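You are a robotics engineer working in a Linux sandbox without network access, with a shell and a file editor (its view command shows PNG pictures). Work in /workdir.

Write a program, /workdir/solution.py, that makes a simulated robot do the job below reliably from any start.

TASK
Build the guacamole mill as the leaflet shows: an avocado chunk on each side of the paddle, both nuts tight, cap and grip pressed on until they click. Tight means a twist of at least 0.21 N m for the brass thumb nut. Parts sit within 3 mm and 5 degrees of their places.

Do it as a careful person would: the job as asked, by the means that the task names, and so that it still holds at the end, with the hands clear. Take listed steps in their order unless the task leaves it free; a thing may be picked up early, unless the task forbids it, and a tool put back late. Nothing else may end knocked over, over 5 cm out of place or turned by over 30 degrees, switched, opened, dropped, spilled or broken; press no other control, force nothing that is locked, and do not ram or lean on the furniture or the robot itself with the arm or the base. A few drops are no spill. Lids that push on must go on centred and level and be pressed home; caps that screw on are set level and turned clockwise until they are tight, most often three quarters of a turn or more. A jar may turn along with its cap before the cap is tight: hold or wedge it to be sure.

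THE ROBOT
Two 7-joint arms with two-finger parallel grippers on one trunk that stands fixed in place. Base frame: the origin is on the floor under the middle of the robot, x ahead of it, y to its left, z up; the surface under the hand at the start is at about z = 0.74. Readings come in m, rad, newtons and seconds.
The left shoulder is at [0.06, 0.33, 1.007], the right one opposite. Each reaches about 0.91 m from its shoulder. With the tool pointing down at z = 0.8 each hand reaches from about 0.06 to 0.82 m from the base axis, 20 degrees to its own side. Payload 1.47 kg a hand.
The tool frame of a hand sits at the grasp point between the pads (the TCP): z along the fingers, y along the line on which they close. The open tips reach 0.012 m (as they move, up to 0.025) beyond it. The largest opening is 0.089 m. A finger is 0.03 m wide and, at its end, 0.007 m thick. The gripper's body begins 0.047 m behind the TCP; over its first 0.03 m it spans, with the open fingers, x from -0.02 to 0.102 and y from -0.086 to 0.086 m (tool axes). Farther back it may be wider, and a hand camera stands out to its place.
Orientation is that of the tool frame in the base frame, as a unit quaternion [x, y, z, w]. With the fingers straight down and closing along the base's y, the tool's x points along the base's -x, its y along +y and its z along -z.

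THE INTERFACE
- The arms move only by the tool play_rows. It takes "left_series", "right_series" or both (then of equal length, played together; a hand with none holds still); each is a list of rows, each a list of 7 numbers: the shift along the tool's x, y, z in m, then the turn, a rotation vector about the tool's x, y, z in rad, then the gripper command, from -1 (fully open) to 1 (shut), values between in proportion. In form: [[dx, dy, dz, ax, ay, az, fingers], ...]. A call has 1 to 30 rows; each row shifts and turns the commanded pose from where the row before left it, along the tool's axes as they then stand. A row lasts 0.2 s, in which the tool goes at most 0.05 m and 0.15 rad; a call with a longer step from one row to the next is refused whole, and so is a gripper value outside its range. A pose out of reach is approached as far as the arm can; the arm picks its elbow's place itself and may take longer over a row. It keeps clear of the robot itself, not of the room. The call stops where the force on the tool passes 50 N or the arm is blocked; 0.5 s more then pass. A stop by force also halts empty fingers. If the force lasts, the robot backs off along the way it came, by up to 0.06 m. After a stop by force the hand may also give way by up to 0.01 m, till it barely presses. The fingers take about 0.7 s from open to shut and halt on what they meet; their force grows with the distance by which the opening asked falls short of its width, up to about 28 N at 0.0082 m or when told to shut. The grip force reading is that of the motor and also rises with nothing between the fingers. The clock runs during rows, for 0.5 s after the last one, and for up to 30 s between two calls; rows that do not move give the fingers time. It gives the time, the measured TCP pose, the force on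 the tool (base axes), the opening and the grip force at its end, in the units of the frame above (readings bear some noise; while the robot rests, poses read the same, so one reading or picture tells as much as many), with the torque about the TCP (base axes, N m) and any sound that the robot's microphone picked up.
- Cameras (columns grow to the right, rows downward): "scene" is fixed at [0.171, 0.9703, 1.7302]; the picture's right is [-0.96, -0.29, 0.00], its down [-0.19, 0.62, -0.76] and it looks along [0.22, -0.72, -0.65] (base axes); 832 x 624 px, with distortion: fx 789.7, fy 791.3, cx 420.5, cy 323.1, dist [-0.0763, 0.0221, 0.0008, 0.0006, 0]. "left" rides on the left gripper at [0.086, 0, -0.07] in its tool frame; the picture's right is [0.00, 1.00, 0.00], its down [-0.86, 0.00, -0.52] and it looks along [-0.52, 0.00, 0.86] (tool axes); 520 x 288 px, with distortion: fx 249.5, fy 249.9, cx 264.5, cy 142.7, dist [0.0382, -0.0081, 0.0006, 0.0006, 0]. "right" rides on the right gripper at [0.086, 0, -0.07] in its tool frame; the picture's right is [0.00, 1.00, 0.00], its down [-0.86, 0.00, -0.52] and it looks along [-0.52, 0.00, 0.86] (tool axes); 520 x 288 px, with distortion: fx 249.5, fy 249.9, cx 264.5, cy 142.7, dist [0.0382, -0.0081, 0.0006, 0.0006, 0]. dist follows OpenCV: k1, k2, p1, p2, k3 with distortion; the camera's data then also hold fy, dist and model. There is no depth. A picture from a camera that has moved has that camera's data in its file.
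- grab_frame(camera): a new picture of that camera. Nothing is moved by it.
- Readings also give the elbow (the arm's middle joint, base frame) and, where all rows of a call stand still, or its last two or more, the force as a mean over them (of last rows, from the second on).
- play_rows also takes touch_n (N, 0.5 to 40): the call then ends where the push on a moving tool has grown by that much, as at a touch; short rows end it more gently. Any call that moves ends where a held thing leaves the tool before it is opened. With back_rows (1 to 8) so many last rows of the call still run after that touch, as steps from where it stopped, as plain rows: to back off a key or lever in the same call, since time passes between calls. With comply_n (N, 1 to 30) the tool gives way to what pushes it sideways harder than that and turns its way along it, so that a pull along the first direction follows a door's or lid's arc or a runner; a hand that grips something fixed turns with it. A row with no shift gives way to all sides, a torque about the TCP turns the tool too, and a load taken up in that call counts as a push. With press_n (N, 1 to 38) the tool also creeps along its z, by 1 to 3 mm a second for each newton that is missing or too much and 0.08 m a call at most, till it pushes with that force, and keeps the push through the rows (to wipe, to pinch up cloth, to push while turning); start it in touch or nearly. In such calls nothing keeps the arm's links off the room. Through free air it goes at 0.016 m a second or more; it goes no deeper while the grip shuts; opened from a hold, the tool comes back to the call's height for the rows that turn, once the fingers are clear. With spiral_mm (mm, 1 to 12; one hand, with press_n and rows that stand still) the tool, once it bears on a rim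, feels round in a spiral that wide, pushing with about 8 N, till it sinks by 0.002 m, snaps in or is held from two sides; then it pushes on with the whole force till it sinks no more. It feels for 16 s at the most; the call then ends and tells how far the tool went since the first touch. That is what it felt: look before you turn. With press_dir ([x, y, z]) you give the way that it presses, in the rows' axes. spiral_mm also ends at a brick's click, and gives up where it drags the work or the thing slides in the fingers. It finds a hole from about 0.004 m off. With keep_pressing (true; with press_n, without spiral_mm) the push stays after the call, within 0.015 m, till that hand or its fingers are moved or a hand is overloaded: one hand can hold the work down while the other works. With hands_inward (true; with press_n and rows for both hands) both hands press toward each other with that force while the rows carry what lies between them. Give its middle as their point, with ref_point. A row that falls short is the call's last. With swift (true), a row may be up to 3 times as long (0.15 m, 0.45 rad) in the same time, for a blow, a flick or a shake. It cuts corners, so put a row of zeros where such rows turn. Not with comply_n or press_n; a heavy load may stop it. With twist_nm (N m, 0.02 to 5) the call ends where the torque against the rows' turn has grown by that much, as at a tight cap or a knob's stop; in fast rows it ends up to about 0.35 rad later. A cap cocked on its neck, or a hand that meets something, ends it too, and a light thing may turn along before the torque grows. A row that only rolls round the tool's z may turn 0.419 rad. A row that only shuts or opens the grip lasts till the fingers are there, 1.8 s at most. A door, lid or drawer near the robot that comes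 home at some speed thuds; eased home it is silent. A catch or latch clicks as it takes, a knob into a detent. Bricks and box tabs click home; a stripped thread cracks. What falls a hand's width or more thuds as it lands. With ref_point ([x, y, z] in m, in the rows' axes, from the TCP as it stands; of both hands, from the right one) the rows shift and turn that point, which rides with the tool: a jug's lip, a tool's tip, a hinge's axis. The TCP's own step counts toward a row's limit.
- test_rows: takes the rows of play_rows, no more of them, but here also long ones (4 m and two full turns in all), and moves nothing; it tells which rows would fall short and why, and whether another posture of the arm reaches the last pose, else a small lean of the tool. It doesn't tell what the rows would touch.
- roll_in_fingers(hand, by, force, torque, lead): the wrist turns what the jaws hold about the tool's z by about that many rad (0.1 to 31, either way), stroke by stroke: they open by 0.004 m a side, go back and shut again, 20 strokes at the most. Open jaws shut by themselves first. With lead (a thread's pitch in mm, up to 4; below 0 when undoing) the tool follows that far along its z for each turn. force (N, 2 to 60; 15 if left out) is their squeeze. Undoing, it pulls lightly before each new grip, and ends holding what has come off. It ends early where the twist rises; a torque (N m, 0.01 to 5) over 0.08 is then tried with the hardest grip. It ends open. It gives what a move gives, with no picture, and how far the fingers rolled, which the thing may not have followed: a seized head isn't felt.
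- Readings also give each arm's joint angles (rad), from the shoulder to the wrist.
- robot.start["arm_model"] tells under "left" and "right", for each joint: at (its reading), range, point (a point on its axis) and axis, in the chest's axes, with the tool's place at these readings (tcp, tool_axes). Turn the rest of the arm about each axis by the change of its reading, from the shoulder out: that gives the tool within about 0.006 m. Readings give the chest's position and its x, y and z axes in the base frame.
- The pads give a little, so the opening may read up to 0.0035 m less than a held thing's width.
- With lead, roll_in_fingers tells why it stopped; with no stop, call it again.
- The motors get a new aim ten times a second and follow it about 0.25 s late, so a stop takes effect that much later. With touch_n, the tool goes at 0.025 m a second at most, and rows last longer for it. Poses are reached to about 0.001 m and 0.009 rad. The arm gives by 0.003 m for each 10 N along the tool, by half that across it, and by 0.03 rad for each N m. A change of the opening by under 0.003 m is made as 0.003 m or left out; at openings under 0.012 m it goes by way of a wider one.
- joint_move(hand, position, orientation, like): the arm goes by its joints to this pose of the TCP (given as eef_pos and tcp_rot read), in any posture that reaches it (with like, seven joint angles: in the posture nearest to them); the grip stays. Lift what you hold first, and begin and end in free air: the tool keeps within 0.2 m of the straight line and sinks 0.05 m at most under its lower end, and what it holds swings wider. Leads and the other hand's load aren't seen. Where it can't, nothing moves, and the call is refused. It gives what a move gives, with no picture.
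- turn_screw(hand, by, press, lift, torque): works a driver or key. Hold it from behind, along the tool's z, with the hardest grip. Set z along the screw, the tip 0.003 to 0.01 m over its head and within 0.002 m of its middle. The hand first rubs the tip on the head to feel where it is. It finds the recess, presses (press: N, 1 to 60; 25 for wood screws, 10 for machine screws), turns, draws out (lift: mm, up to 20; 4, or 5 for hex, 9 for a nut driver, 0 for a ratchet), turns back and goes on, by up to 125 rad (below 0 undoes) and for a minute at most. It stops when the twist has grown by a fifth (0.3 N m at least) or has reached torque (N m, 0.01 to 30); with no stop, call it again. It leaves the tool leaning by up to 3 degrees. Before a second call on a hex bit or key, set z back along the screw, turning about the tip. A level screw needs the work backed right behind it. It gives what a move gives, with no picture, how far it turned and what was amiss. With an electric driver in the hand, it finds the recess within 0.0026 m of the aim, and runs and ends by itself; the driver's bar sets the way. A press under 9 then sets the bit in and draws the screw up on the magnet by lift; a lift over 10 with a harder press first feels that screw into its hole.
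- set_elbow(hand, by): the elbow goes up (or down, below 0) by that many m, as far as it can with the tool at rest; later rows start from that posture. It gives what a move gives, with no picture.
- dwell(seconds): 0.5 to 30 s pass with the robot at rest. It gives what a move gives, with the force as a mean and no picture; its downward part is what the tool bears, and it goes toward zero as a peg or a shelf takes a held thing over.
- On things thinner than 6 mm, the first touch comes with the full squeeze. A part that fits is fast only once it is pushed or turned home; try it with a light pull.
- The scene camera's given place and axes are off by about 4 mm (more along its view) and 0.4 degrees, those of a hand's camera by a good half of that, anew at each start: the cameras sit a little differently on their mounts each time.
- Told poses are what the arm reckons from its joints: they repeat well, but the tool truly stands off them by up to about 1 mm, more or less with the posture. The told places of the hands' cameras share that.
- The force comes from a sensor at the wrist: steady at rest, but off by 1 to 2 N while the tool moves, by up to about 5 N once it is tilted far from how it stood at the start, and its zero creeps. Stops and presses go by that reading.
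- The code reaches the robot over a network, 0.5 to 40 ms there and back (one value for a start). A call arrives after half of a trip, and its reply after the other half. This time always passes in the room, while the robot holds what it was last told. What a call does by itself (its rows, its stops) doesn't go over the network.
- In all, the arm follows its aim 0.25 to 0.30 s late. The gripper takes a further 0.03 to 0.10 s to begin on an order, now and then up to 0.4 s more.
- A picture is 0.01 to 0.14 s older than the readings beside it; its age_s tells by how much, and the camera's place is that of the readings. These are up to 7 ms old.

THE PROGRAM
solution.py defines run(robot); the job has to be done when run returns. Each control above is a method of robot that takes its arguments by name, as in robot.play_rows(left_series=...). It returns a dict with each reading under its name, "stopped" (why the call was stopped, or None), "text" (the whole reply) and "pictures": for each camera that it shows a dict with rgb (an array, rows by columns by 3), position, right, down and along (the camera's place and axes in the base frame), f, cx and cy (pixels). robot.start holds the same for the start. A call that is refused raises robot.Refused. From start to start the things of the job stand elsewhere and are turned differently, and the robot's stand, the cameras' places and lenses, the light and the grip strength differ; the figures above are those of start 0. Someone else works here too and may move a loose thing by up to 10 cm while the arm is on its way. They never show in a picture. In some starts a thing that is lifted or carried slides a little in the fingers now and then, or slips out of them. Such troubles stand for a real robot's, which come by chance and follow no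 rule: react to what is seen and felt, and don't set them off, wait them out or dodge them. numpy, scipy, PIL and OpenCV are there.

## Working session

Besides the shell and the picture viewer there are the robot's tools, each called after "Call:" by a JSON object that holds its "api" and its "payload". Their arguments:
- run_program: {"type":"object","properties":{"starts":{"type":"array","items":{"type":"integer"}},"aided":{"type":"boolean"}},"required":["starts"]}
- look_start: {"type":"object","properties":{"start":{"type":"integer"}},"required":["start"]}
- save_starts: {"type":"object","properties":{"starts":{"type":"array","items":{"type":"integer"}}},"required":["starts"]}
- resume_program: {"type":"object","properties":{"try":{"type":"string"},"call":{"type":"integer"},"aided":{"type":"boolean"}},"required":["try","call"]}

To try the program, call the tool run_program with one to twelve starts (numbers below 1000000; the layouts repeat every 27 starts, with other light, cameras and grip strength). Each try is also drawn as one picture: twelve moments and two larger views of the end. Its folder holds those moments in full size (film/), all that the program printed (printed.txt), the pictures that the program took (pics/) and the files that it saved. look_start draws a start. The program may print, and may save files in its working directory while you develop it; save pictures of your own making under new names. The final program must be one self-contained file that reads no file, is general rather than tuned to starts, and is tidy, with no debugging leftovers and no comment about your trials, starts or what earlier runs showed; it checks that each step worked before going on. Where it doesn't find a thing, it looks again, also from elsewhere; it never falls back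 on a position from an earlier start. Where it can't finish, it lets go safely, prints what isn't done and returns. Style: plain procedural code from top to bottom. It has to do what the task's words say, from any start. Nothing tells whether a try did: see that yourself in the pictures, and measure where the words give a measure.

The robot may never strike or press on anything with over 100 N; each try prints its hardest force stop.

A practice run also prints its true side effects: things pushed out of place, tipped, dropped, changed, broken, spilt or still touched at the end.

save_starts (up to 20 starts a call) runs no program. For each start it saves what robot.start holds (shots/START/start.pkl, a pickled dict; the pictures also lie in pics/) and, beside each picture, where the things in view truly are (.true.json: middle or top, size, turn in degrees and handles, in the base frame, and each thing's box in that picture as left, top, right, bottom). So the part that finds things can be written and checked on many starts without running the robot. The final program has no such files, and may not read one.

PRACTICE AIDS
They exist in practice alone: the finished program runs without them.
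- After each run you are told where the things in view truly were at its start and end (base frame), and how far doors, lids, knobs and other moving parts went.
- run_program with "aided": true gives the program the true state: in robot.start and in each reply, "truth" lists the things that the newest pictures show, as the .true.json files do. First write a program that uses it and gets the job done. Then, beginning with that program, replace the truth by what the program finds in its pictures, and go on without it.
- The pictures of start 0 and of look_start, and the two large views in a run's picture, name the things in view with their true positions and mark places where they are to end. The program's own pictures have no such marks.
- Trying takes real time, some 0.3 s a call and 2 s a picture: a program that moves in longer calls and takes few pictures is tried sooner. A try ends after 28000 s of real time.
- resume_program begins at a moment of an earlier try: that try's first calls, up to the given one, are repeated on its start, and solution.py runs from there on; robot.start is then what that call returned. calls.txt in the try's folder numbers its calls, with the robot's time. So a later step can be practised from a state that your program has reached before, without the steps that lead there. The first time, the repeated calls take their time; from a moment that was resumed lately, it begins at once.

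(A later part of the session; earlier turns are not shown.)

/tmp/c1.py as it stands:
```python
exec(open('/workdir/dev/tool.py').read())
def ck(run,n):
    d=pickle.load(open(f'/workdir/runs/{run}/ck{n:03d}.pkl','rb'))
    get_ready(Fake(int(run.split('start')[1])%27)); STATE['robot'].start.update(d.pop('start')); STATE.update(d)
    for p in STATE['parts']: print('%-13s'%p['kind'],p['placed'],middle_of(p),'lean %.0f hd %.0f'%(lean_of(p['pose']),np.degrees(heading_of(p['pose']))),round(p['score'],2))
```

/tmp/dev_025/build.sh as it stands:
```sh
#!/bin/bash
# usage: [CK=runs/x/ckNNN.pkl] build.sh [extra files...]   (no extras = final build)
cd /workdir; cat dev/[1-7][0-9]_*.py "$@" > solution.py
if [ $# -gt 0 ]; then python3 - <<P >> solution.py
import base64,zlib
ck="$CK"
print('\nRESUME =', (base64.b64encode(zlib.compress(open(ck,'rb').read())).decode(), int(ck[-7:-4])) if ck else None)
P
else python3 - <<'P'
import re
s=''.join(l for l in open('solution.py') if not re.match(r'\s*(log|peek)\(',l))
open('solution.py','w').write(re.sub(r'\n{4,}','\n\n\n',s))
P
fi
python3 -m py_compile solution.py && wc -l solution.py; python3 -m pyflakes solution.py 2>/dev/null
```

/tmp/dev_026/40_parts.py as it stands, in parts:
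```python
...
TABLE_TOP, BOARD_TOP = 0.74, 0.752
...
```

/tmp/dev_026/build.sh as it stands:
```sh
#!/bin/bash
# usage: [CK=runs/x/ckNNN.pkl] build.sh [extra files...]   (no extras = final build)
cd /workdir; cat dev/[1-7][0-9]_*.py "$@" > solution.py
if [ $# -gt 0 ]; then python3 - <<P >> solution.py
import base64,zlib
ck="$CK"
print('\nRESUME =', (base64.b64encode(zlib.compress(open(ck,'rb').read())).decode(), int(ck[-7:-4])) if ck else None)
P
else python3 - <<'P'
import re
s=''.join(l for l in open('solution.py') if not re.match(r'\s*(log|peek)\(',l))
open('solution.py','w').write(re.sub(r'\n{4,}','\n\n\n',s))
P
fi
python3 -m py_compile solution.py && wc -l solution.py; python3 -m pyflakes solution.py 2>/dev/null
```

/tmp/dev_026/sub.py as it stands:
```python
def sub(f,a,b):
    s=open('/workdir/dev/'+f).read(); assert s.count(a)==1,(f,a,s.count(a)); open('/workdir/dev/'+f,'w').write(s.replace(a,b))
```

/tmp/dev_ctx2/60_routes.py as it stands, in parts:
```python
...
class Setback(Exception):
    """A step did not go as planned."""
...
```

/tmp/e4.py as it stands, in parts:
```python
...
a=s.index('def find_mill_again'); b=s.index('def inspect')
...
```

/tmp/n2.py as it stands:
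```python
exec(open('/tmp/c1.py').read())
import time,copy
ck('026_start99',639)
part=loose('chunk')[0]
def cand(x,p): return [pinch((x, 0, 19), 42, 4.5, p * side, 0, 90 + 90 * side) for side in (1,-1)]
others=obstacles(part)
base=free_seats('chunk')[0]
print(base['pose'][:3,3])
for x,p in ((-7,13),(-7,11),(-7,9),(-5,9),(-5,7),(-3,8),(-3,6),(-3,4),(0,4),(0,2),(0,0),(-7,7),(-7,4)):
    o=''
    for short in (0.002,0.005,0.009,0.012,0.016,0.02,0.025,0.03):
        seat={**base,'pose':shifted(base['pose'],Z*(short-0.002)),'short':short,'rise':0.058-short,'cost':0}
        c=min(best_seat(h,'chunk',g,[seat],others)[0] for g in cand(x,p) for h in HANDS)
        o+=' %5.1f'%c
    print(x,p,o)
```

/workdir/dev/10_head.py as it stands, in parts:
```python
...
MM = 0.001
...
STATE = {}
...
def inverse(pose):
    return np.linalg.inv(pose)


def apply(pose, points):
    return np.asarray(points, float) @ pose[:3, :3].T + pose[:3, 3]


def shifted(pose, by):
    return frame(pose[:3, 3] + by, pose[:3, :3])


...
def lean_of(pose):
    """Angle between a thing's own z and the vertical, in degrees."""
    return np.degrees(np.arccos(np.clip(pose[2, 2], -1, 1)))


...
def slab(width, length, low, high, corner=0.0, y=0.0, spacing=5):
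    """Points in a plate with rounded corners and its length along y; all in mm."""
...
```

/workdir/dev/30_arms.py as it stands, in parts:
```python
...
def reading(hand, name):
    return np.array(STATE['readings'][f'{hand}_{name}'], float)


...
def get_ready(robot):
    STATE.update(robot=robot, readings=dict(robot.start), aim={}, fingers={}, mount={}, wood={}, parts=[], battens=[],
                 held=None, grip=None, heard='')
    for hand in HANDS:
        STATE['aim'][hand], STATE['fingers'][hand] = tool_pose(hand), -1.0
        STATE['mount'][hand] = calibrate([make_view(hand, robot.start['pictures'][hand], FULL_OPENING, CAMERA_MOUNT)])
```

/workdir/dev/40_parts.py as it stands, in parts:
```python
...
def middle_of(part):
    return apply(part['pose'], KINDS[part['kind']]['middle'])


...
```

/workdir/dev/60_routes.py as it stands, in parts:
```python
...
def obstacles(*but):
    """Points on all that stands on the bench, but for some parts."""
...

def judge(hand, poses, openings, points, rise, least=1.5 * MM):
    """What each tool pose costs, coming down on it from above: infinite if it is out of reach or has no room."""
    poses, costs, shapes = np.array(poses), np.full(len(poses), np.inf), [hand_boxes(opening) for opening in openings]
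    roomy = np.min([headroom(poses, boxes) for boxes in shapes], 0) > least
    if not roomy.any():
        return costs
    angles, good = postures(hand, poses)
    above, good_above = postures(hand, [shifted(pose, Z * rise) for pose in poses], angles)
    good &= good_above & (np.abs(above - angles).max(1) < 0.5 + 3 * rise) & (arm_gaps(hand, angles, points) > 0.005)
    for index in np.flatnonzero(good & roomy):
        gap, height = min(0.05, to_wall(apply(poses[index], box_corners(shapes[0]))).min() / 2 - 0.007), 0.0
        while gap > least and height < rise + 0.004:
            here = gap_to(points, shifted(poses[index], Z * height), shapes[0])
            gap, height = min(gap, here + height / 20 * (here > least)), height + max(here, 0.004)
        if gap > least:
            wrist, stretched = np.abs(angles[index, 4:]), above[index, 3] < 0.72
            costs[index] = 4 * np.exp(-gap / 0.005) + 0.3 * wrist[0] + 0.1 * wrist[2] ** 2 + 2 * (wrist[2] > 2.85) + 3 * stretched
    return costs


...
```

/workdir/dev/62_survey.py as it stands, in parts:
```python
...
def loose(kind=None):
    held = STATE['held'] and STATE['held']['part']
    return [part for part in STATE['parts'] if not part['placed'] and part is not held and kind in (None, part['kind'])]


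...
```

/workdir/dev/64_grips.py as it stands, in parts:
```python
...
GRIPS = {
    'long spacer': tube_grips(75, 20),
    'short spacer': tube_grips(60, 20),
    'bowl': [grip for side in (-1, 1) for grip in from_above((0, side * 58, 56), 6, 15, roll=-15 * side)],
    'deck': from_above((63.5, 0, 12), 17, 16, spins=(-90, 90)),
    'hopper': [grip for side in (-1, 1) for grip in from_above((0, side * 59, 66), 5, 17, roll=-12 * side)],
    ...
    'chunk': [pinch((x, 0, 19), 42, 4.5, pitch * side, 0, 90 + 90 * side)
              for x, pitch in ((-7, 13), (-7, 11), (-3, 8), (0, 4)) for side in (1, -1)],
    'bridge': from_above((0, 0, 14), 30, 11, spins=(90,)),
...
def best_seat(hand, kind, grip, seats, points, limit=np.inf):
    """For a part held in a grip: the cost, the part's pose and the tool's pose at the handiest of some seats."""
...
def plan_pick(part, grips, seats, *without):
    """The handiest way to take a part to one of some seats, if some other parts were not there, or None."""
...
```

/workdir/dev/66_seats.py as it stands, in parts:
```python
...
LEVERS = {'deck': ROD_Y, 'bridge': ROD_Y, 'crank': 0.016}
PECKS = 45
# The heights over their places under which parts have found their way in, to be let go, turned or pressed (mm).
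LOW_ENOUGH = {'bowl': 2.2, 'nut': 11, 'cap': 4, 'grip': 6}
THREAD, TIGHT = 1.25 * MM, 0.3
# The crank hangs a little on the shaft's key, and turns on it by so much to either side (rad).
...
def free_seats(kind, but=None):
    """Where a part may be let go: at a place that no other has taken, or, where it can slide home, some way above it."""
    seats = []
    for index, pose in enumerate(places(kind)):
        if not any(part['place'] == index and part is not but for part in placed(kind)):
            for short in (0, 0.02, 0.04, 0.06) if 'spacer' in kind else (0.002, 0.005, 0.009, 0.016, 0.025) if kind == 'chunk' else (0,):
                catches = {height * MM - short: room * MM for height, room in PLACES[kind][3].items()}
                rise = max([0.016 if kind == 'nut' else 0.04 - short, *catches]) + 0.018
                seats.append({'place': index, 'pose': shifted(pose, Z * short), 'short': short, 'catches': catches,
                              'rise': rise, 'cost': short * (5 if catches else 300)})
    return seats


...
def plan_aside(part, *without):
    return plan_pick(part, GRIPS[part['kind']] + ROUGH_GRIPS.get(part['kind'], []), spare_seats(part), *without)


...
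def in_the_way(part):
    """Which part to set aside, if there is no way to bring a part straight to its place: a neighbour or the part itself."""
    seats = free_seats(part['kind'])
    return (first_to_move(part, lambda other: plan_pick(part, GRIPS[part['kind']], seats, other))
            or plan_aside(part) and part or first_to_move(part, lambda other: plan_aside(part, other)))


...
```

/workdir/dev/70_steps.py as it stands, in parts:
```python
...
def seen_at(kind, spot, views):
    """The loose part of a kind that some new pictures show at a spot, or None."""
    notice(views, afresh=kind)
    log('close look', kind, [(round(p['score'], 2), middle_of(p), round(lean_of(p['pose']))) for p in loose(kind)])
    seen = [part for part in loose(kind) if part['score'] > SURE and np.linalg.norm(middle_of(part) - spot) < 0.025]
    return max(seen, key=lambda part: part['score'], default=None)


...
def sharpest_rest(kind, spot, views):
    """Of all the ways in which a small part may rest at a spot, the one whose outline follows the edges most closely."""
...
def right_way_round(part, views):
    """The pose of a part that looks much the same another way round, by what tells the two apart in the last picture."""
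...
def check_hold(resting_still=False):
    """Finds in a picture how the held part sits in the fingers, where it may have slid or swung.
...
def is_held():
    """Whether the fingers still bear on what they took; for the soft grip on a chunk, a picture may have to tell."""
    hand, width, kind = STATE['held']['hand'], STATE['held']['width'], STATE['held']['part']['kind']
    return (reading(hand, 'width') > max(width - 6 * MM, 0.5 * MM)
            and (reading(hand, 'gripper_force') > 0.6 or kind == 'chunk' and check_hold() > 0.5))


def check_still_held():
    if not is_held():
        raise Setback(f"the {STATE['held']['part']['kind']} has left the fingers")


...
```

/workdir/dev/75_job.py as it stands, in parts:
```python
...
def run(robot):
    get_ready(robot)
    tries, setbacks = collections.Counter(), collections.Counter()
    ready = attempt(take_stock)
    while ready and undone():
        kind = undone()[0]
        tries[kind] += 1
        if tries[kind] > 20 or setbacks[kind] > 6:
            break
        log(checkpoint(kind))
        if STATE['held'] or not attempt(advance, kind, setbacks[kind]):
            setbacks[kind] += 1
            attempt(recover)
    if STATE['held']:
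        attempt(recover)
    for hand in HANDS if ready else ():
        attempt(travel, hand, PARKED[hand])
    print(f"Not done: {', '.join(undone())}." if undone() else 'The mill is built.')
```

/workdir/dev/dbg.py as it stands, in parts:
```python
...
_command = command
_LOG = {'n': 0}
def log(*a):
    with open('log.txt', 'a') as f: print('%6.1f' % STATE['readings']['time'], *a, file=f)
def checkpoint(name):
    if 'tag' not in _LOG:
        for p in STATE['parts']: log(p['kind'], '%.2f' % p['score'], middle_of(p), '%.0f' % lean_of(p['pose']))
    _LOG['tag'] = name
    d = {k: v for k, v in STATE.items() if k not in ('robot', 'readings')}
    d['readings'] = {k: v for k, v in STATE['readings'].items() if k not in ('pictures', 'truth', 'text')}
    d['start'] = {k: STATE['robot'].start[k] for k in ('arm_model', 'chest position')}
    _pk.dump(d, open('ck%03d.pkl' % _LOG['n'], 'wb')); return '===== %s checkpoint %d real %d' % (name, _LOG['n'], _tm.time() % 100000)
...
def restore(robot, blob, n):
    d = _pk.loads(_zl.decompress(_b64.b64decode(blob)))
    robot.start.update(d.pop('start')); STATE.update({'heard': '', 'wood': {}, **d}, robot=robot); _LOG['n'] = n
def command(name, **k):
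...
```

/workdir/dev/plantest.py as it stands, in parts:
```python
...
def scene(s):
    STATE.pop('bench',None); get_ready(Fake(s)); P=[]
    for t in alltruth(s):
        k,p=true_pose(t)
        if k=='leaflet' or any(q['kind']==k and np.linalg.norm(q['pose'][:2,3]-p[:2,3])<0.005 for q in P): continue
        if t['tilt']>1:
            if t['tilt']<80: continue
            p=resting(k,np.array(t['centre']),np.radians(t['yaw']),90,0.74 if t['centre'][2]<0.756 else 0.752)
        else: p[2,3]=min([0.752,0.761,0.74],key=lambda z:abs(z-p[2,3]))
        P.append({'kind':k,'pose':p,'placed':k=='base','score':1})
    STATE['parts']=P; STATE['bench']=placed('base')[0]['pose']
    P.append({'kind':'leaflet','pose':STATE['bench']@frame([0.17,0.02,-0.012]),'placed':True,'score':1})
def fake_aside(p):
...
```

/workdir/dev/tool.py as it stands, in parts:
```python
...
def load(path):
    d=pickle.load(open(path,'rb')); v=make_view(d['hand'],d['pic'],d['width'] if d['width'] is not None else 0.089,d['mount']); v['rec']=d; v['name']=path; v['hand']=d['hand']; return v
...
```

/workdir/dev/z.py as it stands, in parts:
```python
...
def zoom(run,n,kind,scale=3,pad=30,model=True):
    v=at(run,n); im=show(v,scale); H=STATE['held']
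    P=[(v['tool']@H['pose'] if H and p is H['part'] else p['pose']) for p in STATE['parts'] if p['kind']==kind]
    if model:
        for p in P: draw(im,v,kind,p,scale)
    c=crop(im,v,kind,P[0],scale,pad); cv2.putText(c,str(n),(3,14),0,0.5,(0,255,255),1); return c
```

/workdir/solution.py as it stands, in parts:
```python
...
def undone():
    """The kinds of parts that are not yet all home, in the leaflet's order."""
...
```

```bash
cd /workdir; cat >> /tmp/n2.py <<'P'
for x,p in ((-7,13),(-7,11),(-5,9),(-5,7),(-3,8),(-3,6),(0,4)):
  for short in (0.002,0.016):
    print(x,p,short)
    why('right',[shifted(base['pose'],Z*(short-0.002))@g['pose'] for g in cand(x,p)],[0.046,0.042],others,0.058-short)
P
sed -i 's/^for x,p in ((-7,13),(-7,11),(-7,9).*/for x,p in ():/' /tmp/n2.py; python3 /tmp/n2.py | tail -42
```

```text
-7 13 0.002
   hd  180 tilt 13 False False [ 0.32  1.18  0.    0.4   0.07  1.77 -2.81] dq 0.23 arm 0.018 head 0.1118 gap 0.0000 box 4
   hd   -0 tilt 13 False False [0.32 1.18 0.   0.4  0.07 1.77 0.33] dq 0.23 arm 0.018 head 0.1118 gap 0.0000 box 4
-7 13 0.016
   hd  180 tilt 13 False False [ 0.32  1.16  0.    0.4   0.07  1.79 -2.81] dq 0.25 arm 0.027 head 0.1258 gap 0.0031 box 2
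   hd   -0 tilt 13 False False [0.32 1.16 0.   0.4  0.07 1.79 0.34] dq 0.26 arm 0.027 head 0.1258 gap 0.0031 box 3
-7 11 0.002
   hd  180 tilt 11 True False [ 0.33  1.02  0.    0.69  0.06  1.62 -2.81] dq 0.36 arm 0.017 head 0.1123 gap 0.0000 box 5
   hd   -0 tilt 11 True False [0.33 1.02 0.   0.69 0.06 1.62 0.33] dq 0.36 arm 0.017 head 0.1123 gap 0.0000 box 4
-7 11 0.016
   hd  180 tilt 11 True False [ 0.32  1.04  0.    0.61  0.06  1.67 -2.81] dq 0.28 arm 0.028 head 0.1263 gap 0.0033 box 2
   hd   -0 tilt 11 True False [0.32 1.04 0.   0.61 0.06 1.67 0.33] dq 0.28 arm 0.028 head 0.1263 gap 0.0033 box 3
-5 9 0.002
   hd  180 tilt  9 True False [ 0.33  0.95  0.    0.82  0.05  1.53 -2.81] dq 0.41 arm 0.015 head 0.1128 gap 0.0004 box 2
   hd   -0 tilt  9 True False [0.33 0.95 0.   0.82 0.05 1.53 0.33] dq 0.41 arm 0.015 head 0.1128 gap 0.0000 box 13
-5 9 0.016
   hd  180 tilt  9 True False [ 0.33  0.96  0.    0.76  0.05  1.57 -2.81] dq 0.36 arm 0.027 head 0.1268 gap 0.0023 box 2
   hd   -0 tilt  9 True False [0.33 0.96 0.   0.76 0.05 1.57 0.33] dq 0.36 arm 0.027 head 0.1268 gap 0.0023 box 3
-5 7 0.002
   hd  180 tilt  7 True True [ 0.33  0.88  0.    0.93  0.04  1.44 -2.81] dq 0.21 arm 0.012 head 0.1133 gap 0.0000 box 11
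   hd   -0 tilt  7 True True [0.33 0.88 0.   0.93 0.04 1.44 0.33] dq 0.21 arm 0.012 head 0.1133 gap 0.0000 box 11
-5 7 0.016
   hd  180 tilt  7 True True [ 0.33  0.88  0.    0.9   0.04  1.48 -2.81] dq 0.17 arm 0.024 head 0.1273 gap 0.0000 box 11
   hd   -0 tilt  7 True True [0.33 0.88 0.   0.9  0.04 1.48 0.33] dq 0.17 arm 0.024 head 0.1273 gap 0.0000 box 11
-3 8 0.002
   hd  180 tilt  8 True False [ 0.33  0.93  0.    0.85  0.05  1.49 -2.81] dq 0.29 arm 0.015 head 0.1130 gap 0.0000 box 2
   hd   -0 tilt  8 True False [0.33 0.93 0.   0.85 0.05 1.49 0.33] dq 0.29 arm 0.015 head 0.1130 gap 0.0000 box 2
-3 8 0.016
   hd  180 tilt  8 True False [ 0.33  0.93  0.    0.81  0.05  1.53 -2.81] dq 0.25 arm 0.027 head 0.1270 gap 0.0021 box 2
   hd   -0 tilt  8 True False [0.33 0.93 0.   0.81 0.05 1.53 0.33] dq 0.25 arm 0.027 head 0.1270 gap 0.0021 box 3
-3 6 0.002
   hd  180 tilt  6 True True [ 0.34  0.87  0.    0.97  0.04  1.41 -2.81] dq 0.19 arm 0.012 head 0.1135 gap 0.0000 box 11
   hd   -0 tilt  6 True True [0.34 0.87 0.   0.97 0.04 1.41 0.33] dq 0.20 arm 0.012 head 0.1135 gap 0.0000 box 11
-3 6 0.016
   hd  180 tilt  6 True True [ 0.34  0.86  0.    0.93  0.04  1.45 -2.81] dq 0.16 arm 0.024 head 0.1275 gap 0.0003 box 11
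   hd   -0 tilt  6 True True [0.33 0.87 0.   0.93 0.04 1.45 0.34] dq 0.16 arm 0.024 head 0.1275 gap 0.0003 box 11
0 4 0.002
   hd  180 tilt  4 True True [ 0.34  0.83  0.    1.03  0.02  1.34 -2.8 ] dq 0.17 arm 0.011 head 0.1140 gap 0.0000 box 2
   hd   -0 tilt  4 True True [0.34 0.83 0.   1.03 0.02 1.34 0.34] dq 0.17 arm 0.011 head 0.1140 gap 0.0000 box 2
0 4 0.016
   hd  180 tilt  4 True True [ 0.34  0.83  0.    1.    0.02  1.38 -2.8 ] dq 0.13 arm 0.023 head 0.1280 gap 0.0001 box 2
   hd   -0 tilt  4 True True [0.34 0.83 0.   1.   0.02 1.38 0.34] dq 0.13 arm 0.023 head 0.1280 gap 0.0001 box 3
```

```bash
cd /workdir; python3 - <<'P'
exec(open('/workdir/dev/sub.py').read())
sub('64_grips.py', "((-7, 13), (-7, 11), (-3, 8), (0, 4))", "((-7, 13), (-7, 11), (-3, 8), (-5, 7), (-3, 6), (0, 4))")
sub('66_seats.py', """            for short in (0, 0.02, 0.04, 0.06) if 'spacer' in kind else (0.002, 0.005, 0.009, 0.016, 0.025) if kind == 'chunk' else (0,):
""", """            for short in np.multiply(DROPS.get(kind, [0]), MM):
""")
sub('66_seats.py', "PECKS = 45\n", """PECKS = 45
# From how far over their places some parts may be let go, where the hand has no room lower down (mm).
DROPS = {'long spacer': (0, 20, 40, 60), 'short spacer': (0, 20, 40, 60), 'chunk': (2, 5, 9, 16, 20, 25, 30)}
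""")
sub('60_routes.py', """def judge(hand, poses, openings, points, rise, least=1.5 * MM):
    \"\"\"What each tool pose costs, coming down on it from above: infinite if it is out of reach or has no room.\"\"\"
""", """def judge(hand, poses, openings, points, rise, least=None):
    \"\"\"What each tool pose costs, coming down on it from above: infinite if it is out of reach or has no room.\"\"\"
    least = least or STATE['least gap']
""")
sub('30_arms.py', "held=None, grip=None, heard='')\n", "held=None, grip=None, heard='')\n    STATE['least gap'] = 1.5 * MM\n")
sub('75_job.py', "        tries[kind] += 1\n", "        tries[kind] += 1\n        STATE['least gap'] = (1.5 if tries[kind] < 8 else 0.6) * MM\n")
sub('70_steps.py', """    hand, width, kind = STATE['held']['hand'], STATE['held']['width'], STATE['held']['part']['kind']
    return (reading(hand, 'width') > max(width - 6 * MM, 0.5 * MM)
            and (reading(hand, 'gripper_force') > 0.6 or kind == 'chunk' and check_hold() > 0.5))


def check_still_held():
    if not is_held():
        raise Setback(f"the {STATE['held']['part']['kind']} has left the fingers")
""", """    hand, kind = STATE['held']['hand'], STATE['held']['part']['kind']
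    return reading(hand, 'width') > 0.5 * MM and (reading(hand, 'gripper_force') > 0.6 or kind == 'chunk' and check_hold() > 0.5)


def check_still_held():
    held = STATE['held']
    if not is_held() or reading(held['hand'], 'width') < held['width'] - 6 * MM:
        raise Setback(f"the {held['part']['kind']} has slipped")
""")
sub('dbg.py', "STATE.update({'heard': '', 'wood': {}, **d}, robot=robot)", "STATE.update({'heard': '', 'wood': {}, 'least gap': 0.0015, **d}, robot=robot)")
sub('plantest.py', "    P.append({'kind':'leaflet'", """    for p in P:
        length, spots = BATTENS.get(p['kind'], (0, ()))
        STATE['battens'] += [apply(shifted(p['pose'], Z * (BOARD_TOP - p['pose'][2, 3])), slab(length, 12, 0, 9, y=y, spacing=3)) for y in spots]
    P.append({'kind':'leaflet'""")
P
cat > dev/addbat.py <<'P'
exec(open('/workdir/dev/tool.py').read())
for run in sys.argv[1:]:
    F=sorted(glob.glob(f'/workdir/runs/{run}/ck*.pkl')); B=[]
    for p in pickle.load(open(F[0],'rb'))['parts']:
        length, spots = BATTENS.get(p['kind'], (0, ()))
        B += [apply(shifted(p['pose'], Z * (BOARD_TOP - p['pose'][2, 3])), slab(length, 12, 0, 9, y=y, spacing=3)) for y in spots]
    for f in F:
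        d=pickle.load(open(f,'rb')); d['battens']=B; d.pop('cradles',None); pickle.dump(d,open(f,'wb'))
P
python3 dev/addbat.py 026_start84 026_start99 026_start113 026_start140
cat > /tmp/n3.py <<'P'
exec(open('/tmp/c1.py').read())
import time
def rep(pl,kind,part):
    if not pl: print('NO PLAN'); return
    c,seat,tool=best_seat(pl['hand'],kind,pl['grip'],pl['seats'],obstacles(part))
    print(kind,pl['hand'],'cost %.1f'%pl['cost'],pl['opening'],'pick lean %.0f'%(180-lean_of(pl['stand']@pl['grip']['pose'])),'seat lean %.0f'%(180-lean_of(tool)),'short',seat['short'],seat['pose'][:3,3],'part lean %.0f'%lean_of(seat['pose']))
    return seat,tool
ck('026_start84',577); p=loose('grip')[0]; t=time.time(); rep(plan_pick(p,GRIPS['grip'],free_seats('grip')),'grip',p); print(time.time()-t)
ck('026_start99',639); p=loose('chunk')[0]; t=time.time(); rep(plan_pick(p,GRIPS['chunk'],free_seats('chunk')),'chunk',p); print(time.time()-t)
P
python3 /tmp/n3.py | grep -v "True \[\|False \["; W=200 dev/lg.sh 026_start140 "cap checkpoint 587" | head -30 | cut -c1-200
```

```text
grip right cost 4.5 0.048 pick lean 31 seat lean 63 short 0.0 [ 0.5652 -0.1135  0.964 ] part lean 3
1.0789518356323242
chunk right cost 9.0 0.064 pick lean 6 seat lean 6 short 0.02 [ 0.681  -0.1053  0.8706] part lean 0
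2.347726583480835
1272.7 ===== cap checkpoint 587 real 74593
1274.9 #589 look right
1274.9 close look cap [(0.73, [ 0.2162, -0.0955, 0.7491]), 90)]
1282.2 #591 play r {'touch_n': 8} [ 0.2276 -0.0938 0.8326] F [0.4, -0.1, -0.1] T [-0.01, 0.08, -0.02] w 0.0319 0.1 
1282.2 #592 look right
1282.2 close look cap [(0.73, [ 0.2163, -0.0955, 0.7491]), 90)]
1282.2 hole cap top shows True 0.27 39
1282.2 plan left 6.81 0.040999999999999995 tool lean 45
1289.2 #595 look left
1289.2 measure deck 0.97 [ 0.4654 -0.0515 0.8499] [-0.0001 -0.001 -0. ] -180.0
1289.2 measure bridge 0.56 [ 0.4656 -0.051 0.9218] [ 0.0004 -0. -0. ] -0.2
1289.2 measure crank 0.62 [ 0.4664 -0.0495 0.9568] [ 0. 0.0008 -0. ] -0.4
1293.3 #598 look left
1293.3 hover cap 0.93 [-0. -0.0001 0.0001] 90
1296.2 #600 play l {'touch_n': 4} [ 0.2081 -0.0972 0.7912] F [0.2, -0.7, 0.7] T [0.07, 0.09, 0.08] w 0.0409 0.0 
1298.1 #601 play l {'touch_n': 4} [ 0.2085 -0.0973 0.7715] F [0.3, -0.9, 0.5] T [0.09, 0.08, 0.1] w 0.0409 0.1 
1299.2 #603 look left
1299.2 in hand 0.7 [-0.0003 0.0002 -0. ] [0.0542 0.0267 0.0739]
1307.7 #608 look left
1307.7 in hand 0.72 [-0. 0.0001 -0.0002] [-0.0697 -0.1785 0.0588]
1307.7 in hand 0.72 [0.0001 0.0002 0. ] [-0.0672 -1.9519 0.089 ]
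1310.3 #609 play l {'touch_n': 8} [ 0.4814 -0.0354 1.0062] F [-0.3, 0.1, -0.1] T [0.0, -0.02, 0.02] w 0.0188 27.9 
1311.2 line [0.0006 0.0005 0.0164] [ 0.1814 -0.0487 0.1169]
1311.9 line [-0.0001 -0.0005 0.0153] [-0.4576 0.3753 -0.3927]
1313.6 line [-0.0001 0.0002 0.0135] [ 0.1814 -0.0487 0.1169]
1316.5 #613 play l {'touch_n': 4} [ 0.4818 -0.0338 0.9883] F [-0.9, 0.3, 1.1] T [0.01, -0.04, 0.04] w 0.0188 28.8 row 12: TOUCH 
1316.5 height 0.0025 [0.0002 0.0009] True
1317.7 #614 play l {'press_n': 13} [ 0.4821 -0.0341 0.9875] F [-2.2, 1.6, 11.4] T [-0.04, 0.13, 0.0] w 0.0188 28.0 
1318.8 #615 play l {'press_n': 20} [ 0.4825 -0.0342 0.9871] F [-4.9, 3.9, 19.9] T [0.0, 0.23, -0.05] w 0.0188 27.7 
1319.9 #616 play l {'press_n': 30} [ 0.4824 -0.0338 0.9867] F [-4.8, 4.2, 28.7] T [-0.04, 0.4, -0.08] w 0.0188 27.9 
```

```bash
cd /workdir; grep -B3 -h "close look cap" runs/02[3-6]*/log.txt | grep -c look; for r in runs/02[3-6]*; do echo $r $(grep -B1 "close look cap" $r/log.txt | grep -o "#[0-9]* look"| tr -d '#a-z') "|" $(grep -B1 "close look grip" $r/log.txt | grep -o "#[0-9]* look"| tr -d '#a-z'); done; cat > /tmp/n4.py <<'P'
exec(open('/tmp/c1.py').read())
import time
exec(open('/tmp/n3.py').read().split("ck('026")[0].split('import time')[1])
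log=print
ck('026_start140',587)
V=[load(f'/workdir/runs/026_start140/v{n}.pkl') for n in (589,592)]
p=loose('cap')[0]; t=time.time()
p=seen_at('cap',middle_of(p),V[:1]); q=sharpest_rest('cap',middle_of(p),V[:1]); print(q[:3,2],q[:3,3],time.time()-t)
p=seen_at('cap',middle_of(p),V); p['pose']=right_way_round(p,V); print(p['pose'][:3,2],middle_of(p),time.time()-t)
print('direct',plan_pick(p,GRIPS['cap'],free_seats('cap')),time.time()-t)
w=in_the_way(p); print(w and w['kind'],time.time()-t)
pl=plan_aside(p); seat,tool=rep(pl,'cap',p); print(time.time()-t, pl['grip']['cost'])
p['pose']=shifted(tool@inverse(pl['grip']['pose']),-Z*seat['short'])
rep(plan_pick(p,GRIPS['cap'],free_seats('cap')),'cap',p)
P
python3 /tmp/n4.py | grep -v "True \[\|False \["
```

```text
176
runs/023_start57 |
runs/023_start65 703 | 729 758
runs/023_start68 |
runs/023_start72 |
runs/024_start107 24 | 20 22
runs/024_start81 25 | 21 23
runs/024_start82 24 | 20 22
runs/024_start86 23 25 | 19 21
runs/024_start88 25 | 21 23
runs/024_start92 25 | 21 23
runs/024_start95 24 | 20 22
runs/024_start97 25 | 19 23
runs/025_start113 |
runs/025_start84 |
runs/025_start93 133 662 | 691 693
runs/025_start99 |
runs/026_start113 696 698 700 702 727 729 732 751 753 830 832 834 836 840 842 844 846 850 852 854 856 860 862 864 866 870 872 874 876 880 882 884 886 |
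runs/026_start140 589 592 633 636 704 707 755 758 801 804 830 833 835 838 862 865 867 870 890 892 894 896 917 919 921 923 942 944 946 948 967 969 971 973 992 994 996 998 1017 1019 1021 1023 |
runs/026_start84 551 | 580 585 589 594 600 605 609 614 620 625 629 634 640 645 649 654 660 665 669 674 680 685 689 694 700 705 709 714
runs/026_start99 |
close look cap [(np.float64(0.77), array([ 0.2164, -0.0955,  0.7488]), 90)]
[-0.9902 -0.1397  0.0002] [ 0.225  -0.0942  0.7488] 0.2555124759674072
close look cap [(np.float64(0.75), array([ 0.2164, -0.0955,  0.7488]), 90)]
hole cap facing -0.56 0.27 39
[-0.9888 -0.1492  0.0037] [ 0.2159 -0.0956  0.749 ] 0.5812830924987793
direct None 0.5896584987640381
cap 2.6874399185180664
cap left cost 5.1 0.04 pick lean 45 seat lean 45 short 0.009 [0.3162 0.2697 0.761 ] part lean 0
5.067965745925903 1.0769230769230769
cap left cost 2.3 0.04 pick lean 0 seat lean 0 short 0.0 [ 0.4661 -0.0499  0.9688] part lean 0
```

```bash
cd /workdir; python3 - <<'P'
import re,collections
for run in ('026_start84','025_start93'):
    T=collections.Counter();N=collections.Counter();last=0;K=collections.Counter();tag='stock';R=[]
    for l in open(f'runs/{run}/log.txt'):
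        m=re.match(r'\s*([\d.]+) ===== (.*) checkpoint (\d+) real (\d+)',l)
        if m:
            tag=m[2]; R.append((tag,float(m[1]),int(m[3]),int(m[4])))
            if run.endswith('84') and tag=='grip': break
        m=re.match(r'\s*([\d.]+) #\d+ (\w+) (\w)\w* ?(\{.*?\})?',l)
        if m:
            k=m[2]+' '+(re.sub(r"[{}' ]|by.*",'',m[4]) if m[4] and m[2]=='play' else ''); t=float(m[1]); T[k]+=t-last;N[k]+=1;K[tag]+=t-last;last=t
    print(run,last,[(k,round(v),N[k]) for k,v in T.most_common(9)]); print({k:round(v) for k,v in K.items()})
    print([(b[0][:4],round(b[1]-a[1]),b[2]-a[2],b[3]-a[3]) for a,b in zip(R,R[1:])])
P
```

```text
026_start84 1284.3 [('play ', 338, 250), ('roll ', 325, 6), ('join ', 279, 92), ('play touch_n:8', 198, 60), ('play touch_n:4', 141, 56), ('play touch_n:2.5', 3, 2), ('play press_n:13', 1, 1), ('look ', 0, 109), ('joint_move ', 0, 1)]
{'stock': 34, 'long spacer': 134, 'bowl': 99, 'deck': 120, 'hopper': 42, 'sieve': 50, 'paddle': 51, 'chunk': 112, 'short spacer': 94, 'bridge': 48, 'nut': 404, 'crank': 49, 'cap': 46}
[('long', 69, 34, 110), ('long', 8, 3, 10), ('long', 44, 27, 92), ('bowl', 13, 5, 18), ('bowl', 89, 47, 178), ('deck', 10, 4, 14), ('deck', 54, 27, 94), ('deck', 61, 33, 101), ('hopp', 6, 4, 10), ('hopp', 37, 24, 87), ('siev', 5, 4, 9), ('siev', 45, 25, 89), ('padd', 5, 4, 8), ('padd', 48, 31, 84), ('chun', 3, 3, 5), ('chun', 52, 28, 93), ('chun', 6, 4, 9), ('chun', 49, 28, 89), ('shor', 6, 4, 9), ('shor', 41, 27, 80), ('shor', 2, 2, 5), ('shor', 48, 29, 105), ('brid', 3, 2, 6), ('brid', 45, 32, 98), ('nut', 3, 2, 5), ('nut', 187, 33, 431), ('nut', 2, 2, 3), ('nut', 211, 31, 471), ('cran', 4, 2, 6), ('cran', 46, 28, 83), ('cap', 3, 2, 4), ('cap', 43, 26, 89), ('grip', 3, 2, 5)]
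025_start93 1376.8 [('play ', 497, 363), ('join ', 376, 121), ('roll ', 298, 6), ('play touch_n:4', 194, 85), ('play touch_n:2.5', 6, 3), ('play touch_n:12', 5, 1), ('play press_n:20', 1, 1), ('play press_n:13', 1, 1), ('look ', 0, 153)]
{'stock': 30, 'long spacer': 104, 'bowl': 41, 'deck': 126, 'hopper': 212, 'sieve': 46, 'paddle': 47, 'chunk': 80, 'short spacer': 88, 'bridge': 66, 'nut': 376, 'crank': 43, 'cap': 42, 'grip': 74}
[('long', 57, 31, 123), ('long', 2, 2, 5), ('long', 41, 26, 106), ('bowl', 4, 3, 9), ('bowl', 36, 26, 90), ('deck', 4, 4, 10), ('deck', 35, 21, 85), ('deck', 39, 24, 92), ('deck', 48, 31, 106), ('hopp', 4, 2, 7), ('hopp', 26, 21, 63), ('hopp', 33, 25, 74), ('hopp', 35, 24, 78), ('hopp', 35, 25, 76), ('hopp', 40, 27, 94), ('hopp', 39, 26, 97), ('siev', 3, 2, 6), ('siev', 44, 24, 106), ('padd', 3, 2, 5), ('padd', 45, 30, 86), ('chun', 3, 3, 5), ('chun', 34, 24, 66), ('chun', 5, 4, 7), ('chun', 34, 25, 65), ('shor', 7, 4, 10), ('shor', 38, 25, 76), ('shor', 2, 2, 3), ('shor', 44, 29, 108), ('brid', 5, 4, 12), ('brid', 63, 47, 206), ('nut', 3, 2, 5), ('nut', 185, 33, 415), ('nut', 2, 2, 3), ('nut', 187, 33, 375), ('cran', 2, 2, 4), ('cran', 35, 24, 73), ('cap', 3, 2, 6), ('cap', 40, 28, 93), ('grip', 2, 2, 4), ('grip', 43, 29, 82), ('cran', 28, 17, 57), ('grip', 5, 4, 9)]
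```

```bash
cd /workdir; python3 - <<'P'
exec(open('/workdir/dev/sub.py').read())
sub('dbg.py', "    _LOG['tag'] = name\n", "    _LOG['tag'] = name\n    if STATE['readings']['time'] - _LOG.setdefault('t0', STATE['readings']['time']) > 2000: raise _Enough()\n")
sub('dbg.py', "_LOG = {'n': 0}\n", """_LOG = {'n': 0}
class _Enough(Exception): pass
_run = run
def run(robot):
    try: _run(robot)
    except _Enough: print('dev time limit', undone())
""")
P
dev/build.sh; python3 - <<'P'
import ast
src=open('/workdir/solution.py').read(); ast.parse(src); print(max(len(l) for l in src.splitlines()))
P
dev/build.sh dev/dbg.py; cp -r dev /tmp/dev_027
```

```text
1996 solution.py
138
2073 solution.py
```

Call:
{"api": "run_program", "payload": {"starts": [167,126,108,134], "aided": true}}

```text
start 167: the program ran to its end; ended at 1700 s after 795 calls; force stops 0; side effects: none; picture: runs/027_start167/film.png
truly, at the start (base frame, m): mill base middle [0.465, -0.05, 0.852], turned -90.0 degrees; little blue bowl middle [0.49, -0.27, 0.78], turned -90.0 degrees; long spacer middle [0.58, -0.362, 0.777], turned -94.0 degrees; short spacer middle [0.415, -0.47, 0.782], turned -26.0 degrees; long spacer middle [0.338, -0.321, 0.789], turned 77.0 degrees; short spacer middle [0.247, -0.24, 0.782], turned -133.0 degrees; hopper deck middle [0.485, 0.24, 0.767], turned -90.0 degrees; steel hopper middle [0.284, 0.344, 0.785], turned 158.0 degrees; sieve disc middle [0.315, 0.155, 0.761], turned -90.0 degrees; mashing paddle middle [0.38, -0.395, 0.816], turned -90.0 degrees; peeled avocado chunk middle [0.372, -0.25, 0.766], turned -90.0 degrees; peeled avocado chunk middle [0.302, -0.25, 0.766], turned -90.0 degrees; bearing bridge middle [0.345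, -0.05, 0.768], turned -90.0 degrees; black crank middle [0.28, 0.019, 0.777], turned -90.0 degrees; brass thumb nut middle [0.426, -0.406, 0.759], turned -110.0 degrees; brass thumb nut middle [0.269, -0.491, 0.75], turned -100.0 degrees
truly, at the end (base frame, m): mill base middle [0.465, -0.05, 0.852], turned -90.0 degrees; little blue bowl middle [0.466, -0.05, 0.802], turned -14.0 degrees; short spacer middle [0.465, -0.143, 0.891], turned 18.0 degrees; long spacer middle [0.465, 0.041, 0.811], turned 109.0 degrees; short spacer middle [0.465, 0.042, 0.891], turned -98.0 degrees; hopper deck middle [0.464, -0.051, 0.855], turned -90.0 degrees; steel hopper middle [0.464, -0.052, 0.876], turned 114.0 degrees; sieve disc middle [0.464, -0.051, 0.856], turned -95.0 degrees; mashing paddle middle [0.463, -0.052, 0.914], turned -89.0 degrees; peeled avocado chunk middle [0.436, -0.051, 0.864], turned 91.0 degrees; bearing bridge middle [0.464, -0.051, 0.928], turned -90.0 degrees; black crank middle [0.464, -0.084, 0.971], turned -89.0 degrees; brass thumb nut middle [0.464, 0.042, 0.942], turned -48.0 degrees; brass thumb nut middle [0.465, -0.142, 0.942], turned 23.0 degrees; brass shaft cap middle [0.463, -0.052, 0.977], turned 154.0 degrees; green crank grip middle [0.464, -0.115, 0.983], turned -104.0 degrees
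Setback: the left hand was short of its goal.
Setback: the left hand was short of its goal.
Setback: the left hand was short of its goal.
Setback: the left hand was short of its goal.
Setback: the left hand was short of its goal.
The mill is built.

start 126: the program ran to its end; ended at 977 s after 544 calls; force stops 0; side effects: none; picture: runs/027_start126/film.png
truly, at the start (base frame, m): mill base middle [0.655, -0.1, 0.852], turned -90.0 degrees; little blue bowl middle [0.682, -0.32, 0.78], turned -90.0 degrees; long spacer middle [0.806, -0.417, 0.749], turned 90.0 degrees; short spacer middle [0.595, -0.565, 0.749], turned -175.0 degrees; long spacer middle [0.804, -0.449, 0.749], turned -96.0 degrees; short spacer middle [0.74, -0.529, 0.782], turned -84.0 degrees; hopper deck middle [0.674, 0.19, 0.767], turned -90.0 degrees; steel hopper middle [0.522, 0.269, 0.785], turned 3.0 degrees; sieve disc middle [0.504, 0.104, 0.761], turned -90.0 degrees; mashing paddle middle [0.573, -0.446, 0.816], turned -90.0 degrees; peeled avocado chunk middle [0.563, -0.301, 0.766], turned -90.0 degrees; peeled avocado chunk middle [0.493, -0.301, 0.766], turned -90.0 degrees; bearing bridge middle [0.535, -0.101, 0.768], turned -90.0 degrees; black crank middle [0.47, -0.032, 0.777], turned -90.0 degrees; brass thumb nut middle [0.498, -0.42, 0.759], turned 90.0 degrees; brass thumb nut middle [0.482, -0.51, 0.759], turned 149.0 degrees
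truly, at the end (base frame, m): mill base middle [0.655, -0.101, 0.852], turned -89.0 degrees; little blue bowl middle [0.654, -0.1, 0.802], turned 17.0 degrees; long spacer middle [0.653, -0.009, 0.811], turned -66.0 degrees; short spacer middle [0.74, -0.529, 0.782], turned -84.0 degrees; hopper deck middle [0.655, -0.102, 0.855], turned 91.0 degrees; steel hopper middle [0.655, -0.102, 0.876], turned -55.0 degrees; sieve disc middle [0.656, -0.103, 0.856], turned -117.0 degrees; mashing paddle middle [0.656, -0.103, 0.914], turned -89.0 degrees; peeled avocado chunk middle [0.627, -0.104, 0.864], turned 92.0 degrees; bearing bridge middle [0.637, -0.361, 0.759], turned -180.0 degrees; black crank middle [0.47, -0.032, 0.777], turned -90.0 degrees; green crank grip middle [0.445, -0.18, 0.764], turned 21.0 degrees
Setback: no clear route for the right hand.
Setback: no clear route for the right hand.
Setback: no clear route for the right hand.
Setback: no clear route for the right hand.
Setback: no clear route for the right hand.
Setback: no clear route for the right hand.
Setback: no clear route for the right hand.
Not done: chunk, short spacer, bridge, nut, crank, cap, grip.

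start 108: the program ran to its end; ended at 989 s after 549 calls; force stops 0; side effects: none; picture: runs/027_start108/film.png
truly, at the start (base frame, m): mill base middle [0.613, -0.152, 0.852], turned -90.0 degrees; little blue bowl middle [0.638, -0.371, 0.78], turned -90.0 degrees; long spacer middle [0.766, -0.459, 0.749], turned -95.0 degrees; short spacer middle [0.767, -0.59, 0.749], turned 89.0 degrees; long spacer middle [0.401, -0.397, 0.789], turned -180.0 degrees; short spacer middle [0.634, -0.501, 0.782], turned 100.0 degrees; hopper deck middle [0.632, 0.139, 0.767], turned -90.0 degrees; steel hopper middle [0.444, 0.269, 0.785], turned -15.0 degrees; sieve disc middle [0.41, 0.043, 0.761], turned 150.0 degrees; mashing paddle middle [0.529, -0.497, 0.816], turned -90.0 degrees; peeled avocado chunk middle [0.52, -0.352, 0.766], turned -90.0 degrees; peeled avocado chunk middle [0.45, -0.352, 0.766], turned -90.0 degrees; bearing bridge middle [0.493, -0.152, 0.768], turned -90.0 degrees; black crank middle [0.427, -0.083, 0.777], turned -90.0 degrees; brass thumb nut middle [0.637, -0.59, 0.752], turned -41.0 degrees; brass thumb nut middle [0.471, -0.555, 0.759], turned 18.0 degrees
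truly, at the end (base frame, m): mill base middle [0.612, -0.152, 0.852], turned -90.0 degrees; little blue bowl middle [0.611, -0.151, 0.802], turned 17.0 degrees; hopper deck middle [0.613, -0.152, 0.855], turned -90.0 degrees; steel hopper middle [0.614, -0.152, 0.876], turned -30.0 degrees; sieve disc middle [0.615, -0.151, 0.856], turned 128.0 degrees; bearing bridge middle [0.493, -0.148, 0.768], turned -89.0 degrees; black crank middle [0.427, -0.083, 0.777], turned -90.0 degrees; brass shaft cap middle [0.393, -0.131, 0.761], turned -96.0 degrees; green crank grip middle [0.436, -0.203, 0.764], turned -35.0 degrees
Setback: the right hand was stopped in row 4 (right hand): the held thing left the tool; the commanded pose is now the measured one.
Setback: no clear route for the left hand.
Setback: the right hand was stopped (right hand): the held thing left the tool; the commanded pose is now the measured one.
Setback: no paddle is to be seen.
Setback: no paddle is to be seen.
Setback: no paddle is to be seen.
Setback: no paddle is to be seen.
Setback: no paddle is to be seen.
Setback: no paddle is to be seen.
Not done: paddle, chunk, short spacer, bridge, nut, crank, cap, grip.

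start 134: the program ran to its end; ended at 1037 s after 577 calls; force stops 0; side effects: none; picture: runs/027_start134/film.png
truly, at the start (base frame, m): mill base middle [0.615, -0.05, 0.852], turned -90.0 degrees; little blue bowl middle [0.65, -0.256, 0.78], turned -105.0 degrees; long spacer middle [0.769, -0.341, 0.777], turned -179.0 degrees; short spacer middle [0.545, -0.302, 0.782], turned -73.0 degrees; long spacer middle [0.68, -0.43, 0.789], turned -118.0 degrees; short spacer middle [0.628, -0.466, 0.782], turned 44.0 degrees; hopper deck middle [0.635, 0.24, 0.767], turned -90.0 degrees; steel hopper middle [0.424, 0.343, 0.785], turned -144.0 degrees; sieve disc middle [0.428, 0.173, 0.761], turned 9.0 degrees; mashing paddle middle [0.53, -0.395, 0.816], turned -90.0 degrees; peeled avocado chunk middle [0.522, -0.25, 0.766], turned -90.0 degrees; peeled avocado chunk middle [0.452, -0.25, 0.766], turned -90.0 degrees; bearing bridge middle [0.495, -0.05, 0.768], turned -90.0 degrees; black crank middle [0.43, 0.019, 0.777], turned -90.0 degrees; brass thumb nut middle [0.41, -0.382, 0.759], turned 107.0 degrees; brass thumb nut middle [0.539, -0.494, 0.754], turned 180.0 degrees
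truly, at the end (base frame, m): mill base middle [0.616, -0.05, 0.852], turned -90.0 degrees; little blue bowl middle [0.617, -0.051, 0.802], turned -47.0 degrees; short spacer middle [0.545, -0.302, 0.782], turned -73.0 degrees; short spacer middle [0.628, -0.466, 0.782], turned 44.0 degrees; hopper deck middle [0.616, -0.051, 0.855], turned -90.0 degrees; steel hopper middle [0.616, -0.052, 0.876], turned -171.0 degrees; sieve disc middle [0.615, -0.052, 0.856], turned 9.0 degrees; mashing paddle middle [0.591, -0.385, 0.771], turned -80.0 degrees; peeled avocado chunk middle [0.522, -0.25, 0.766], turned -90.0 degrees; peeled avocado chunk middle [0.452, -0.25, 0.766], turned -90.0 degrees; bearing bridge middle [0.505, -0.54, 0.747], turned -180.0 degrees; black crank middle [0.43, 0.019, 0.777], turned -90.0 degrees; brass thumb nut middle [0.41, -0.382, 0.759], turned 107.0 degrees; brass thumb nut middle [0.539, -0.494, 0.754], turned 180.0 degrees; brass shaft cap middle [0.399, -0.206, 0.761], turned 25.0 degrees; green crank grip middle [0.458, -0.195, 0.764], turned -26.0 degrees
Setback: the fingers did not close on the bowl as they should.
Setback: the paddle does not go into its place.
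Setback: no paddle is to be seen.
Setback: no paddle is to be seen.
Setback: no paddle is to be seen.
Setback: no paddle is to be seen.
Setback: no paddle is to be seen.
Setback: no paddle is to be seen.
Not done: paddle, chunk, short spacer, bridge, nut, crank, cap, grip.
```

```bash
cd /workdir; cat dev/lg.sh; W=200 dev/lg.sh 027_start108 "paddle checkpoint" | head -60 | cut -c1-210
```

```text
#!/bin/bash
# compact log: lg.sh run [from-pattern]
sed -n "/${2:-=====}/,\$p" /workdir/runs/$1/log.txt | grep -v '#[0-9]* join' | grep -v '#.* play .  \[.*[0-9]  $' | sed 's/array(//g; s/stopped in row/row/; s/ (right hand)//; s/ (left hand)//; s/{.stopped.*//; s/  */ /g' | cut -c1-${W:-170}
 463.4 ===== paddle checkpoint 264 real 78540
 467.8 #267 look right
 467.8 close look paddle [(0.8, [ 0.5299, -0.4973, 0.7657]), 0)]
 467.8 way round paddle [ 0.5299 -0.4973 0.7657] 0 [0.0002 0.0001 1. ] 0
 467.8 plan right 0.46 0.032 tool lean 0
 473.3 #271 look right
 473.3 hover paddle 0.91 [-0.0011 0. 0.0001] 0
 476.3 #273 play r {'touch_n': 4} [ 0.5289 -0.4977 0.8711] F [0.7, -0.2, 0.5] T [0.04, 0.1, 0.01] w 0.0328 0.2 
 478.2 #274 play r {'touch_n': 4} [ 0.5292 -0.4973 0.8512] F [0.5, 0.2, 0.4] T [-0.01, 0.07, 0.01] w 0.0328 0.1 
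 479.4 #276 look right
 479.4 in hand 0.82 [ 0.0001 -0.0001 -0. ] [-0.0323 -0.0683 -0.1295]
 485.8 SETBACK the right hand was stopped: the held thing left the tool; the commanded pose is now the measured one
 485.8 #281 look right
 485.8 #282 look left
 485.8 ===== paddle checkpoint 282 real 78582
 490.2 #285 look right
 491.9 #287 look right
 497.1 #289 look right
 498.7 #291 look right
 506.5 #295 look left
 511.7 #297 look left
 518.3 #300 look right
 520.1 #302 look right
 525.3 #304 look right
 528.0 #306 look right
 534.6 #309 look left
 539.8 #311 look left
 546.6 #314 look right
 548.3 #316 look right
 553.5 #318 look right
 555.3 #320 look right
 561.8 #323 look left
 566.9 #325 look left
 566.9 SETBACK no paddle is to be seen
 566.9 #326 look right
 566.9 #327 look left
 566.9 ===== paddle checkpoint 327 real 78705
 574.0 #330 look right
 575.8 #332 look right
 581.0 #334 look right
 582.7 #336 look right
 590.1 #339 look left
 595.3 #341 look left
 602.3 #344 look right
 603.9 #346 look right
 609.1 #348 look right
 610.9 #350 look right
 618.1 #353 look left
 623.3 #355 look left
 629.9 #358 look right
 631.6 #360 look right
 636.9 #362 look right
 638.5 #364 look right
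 645.2 #367 look left
 650.5 #369 look left
 650.5 SETBACK no paddle is to be seen
 650.5 #370 look right
 650.5 #371 look left
 650.5 ===== paddle checkpoint 371 real 78821
 657.8 #374 look right
```

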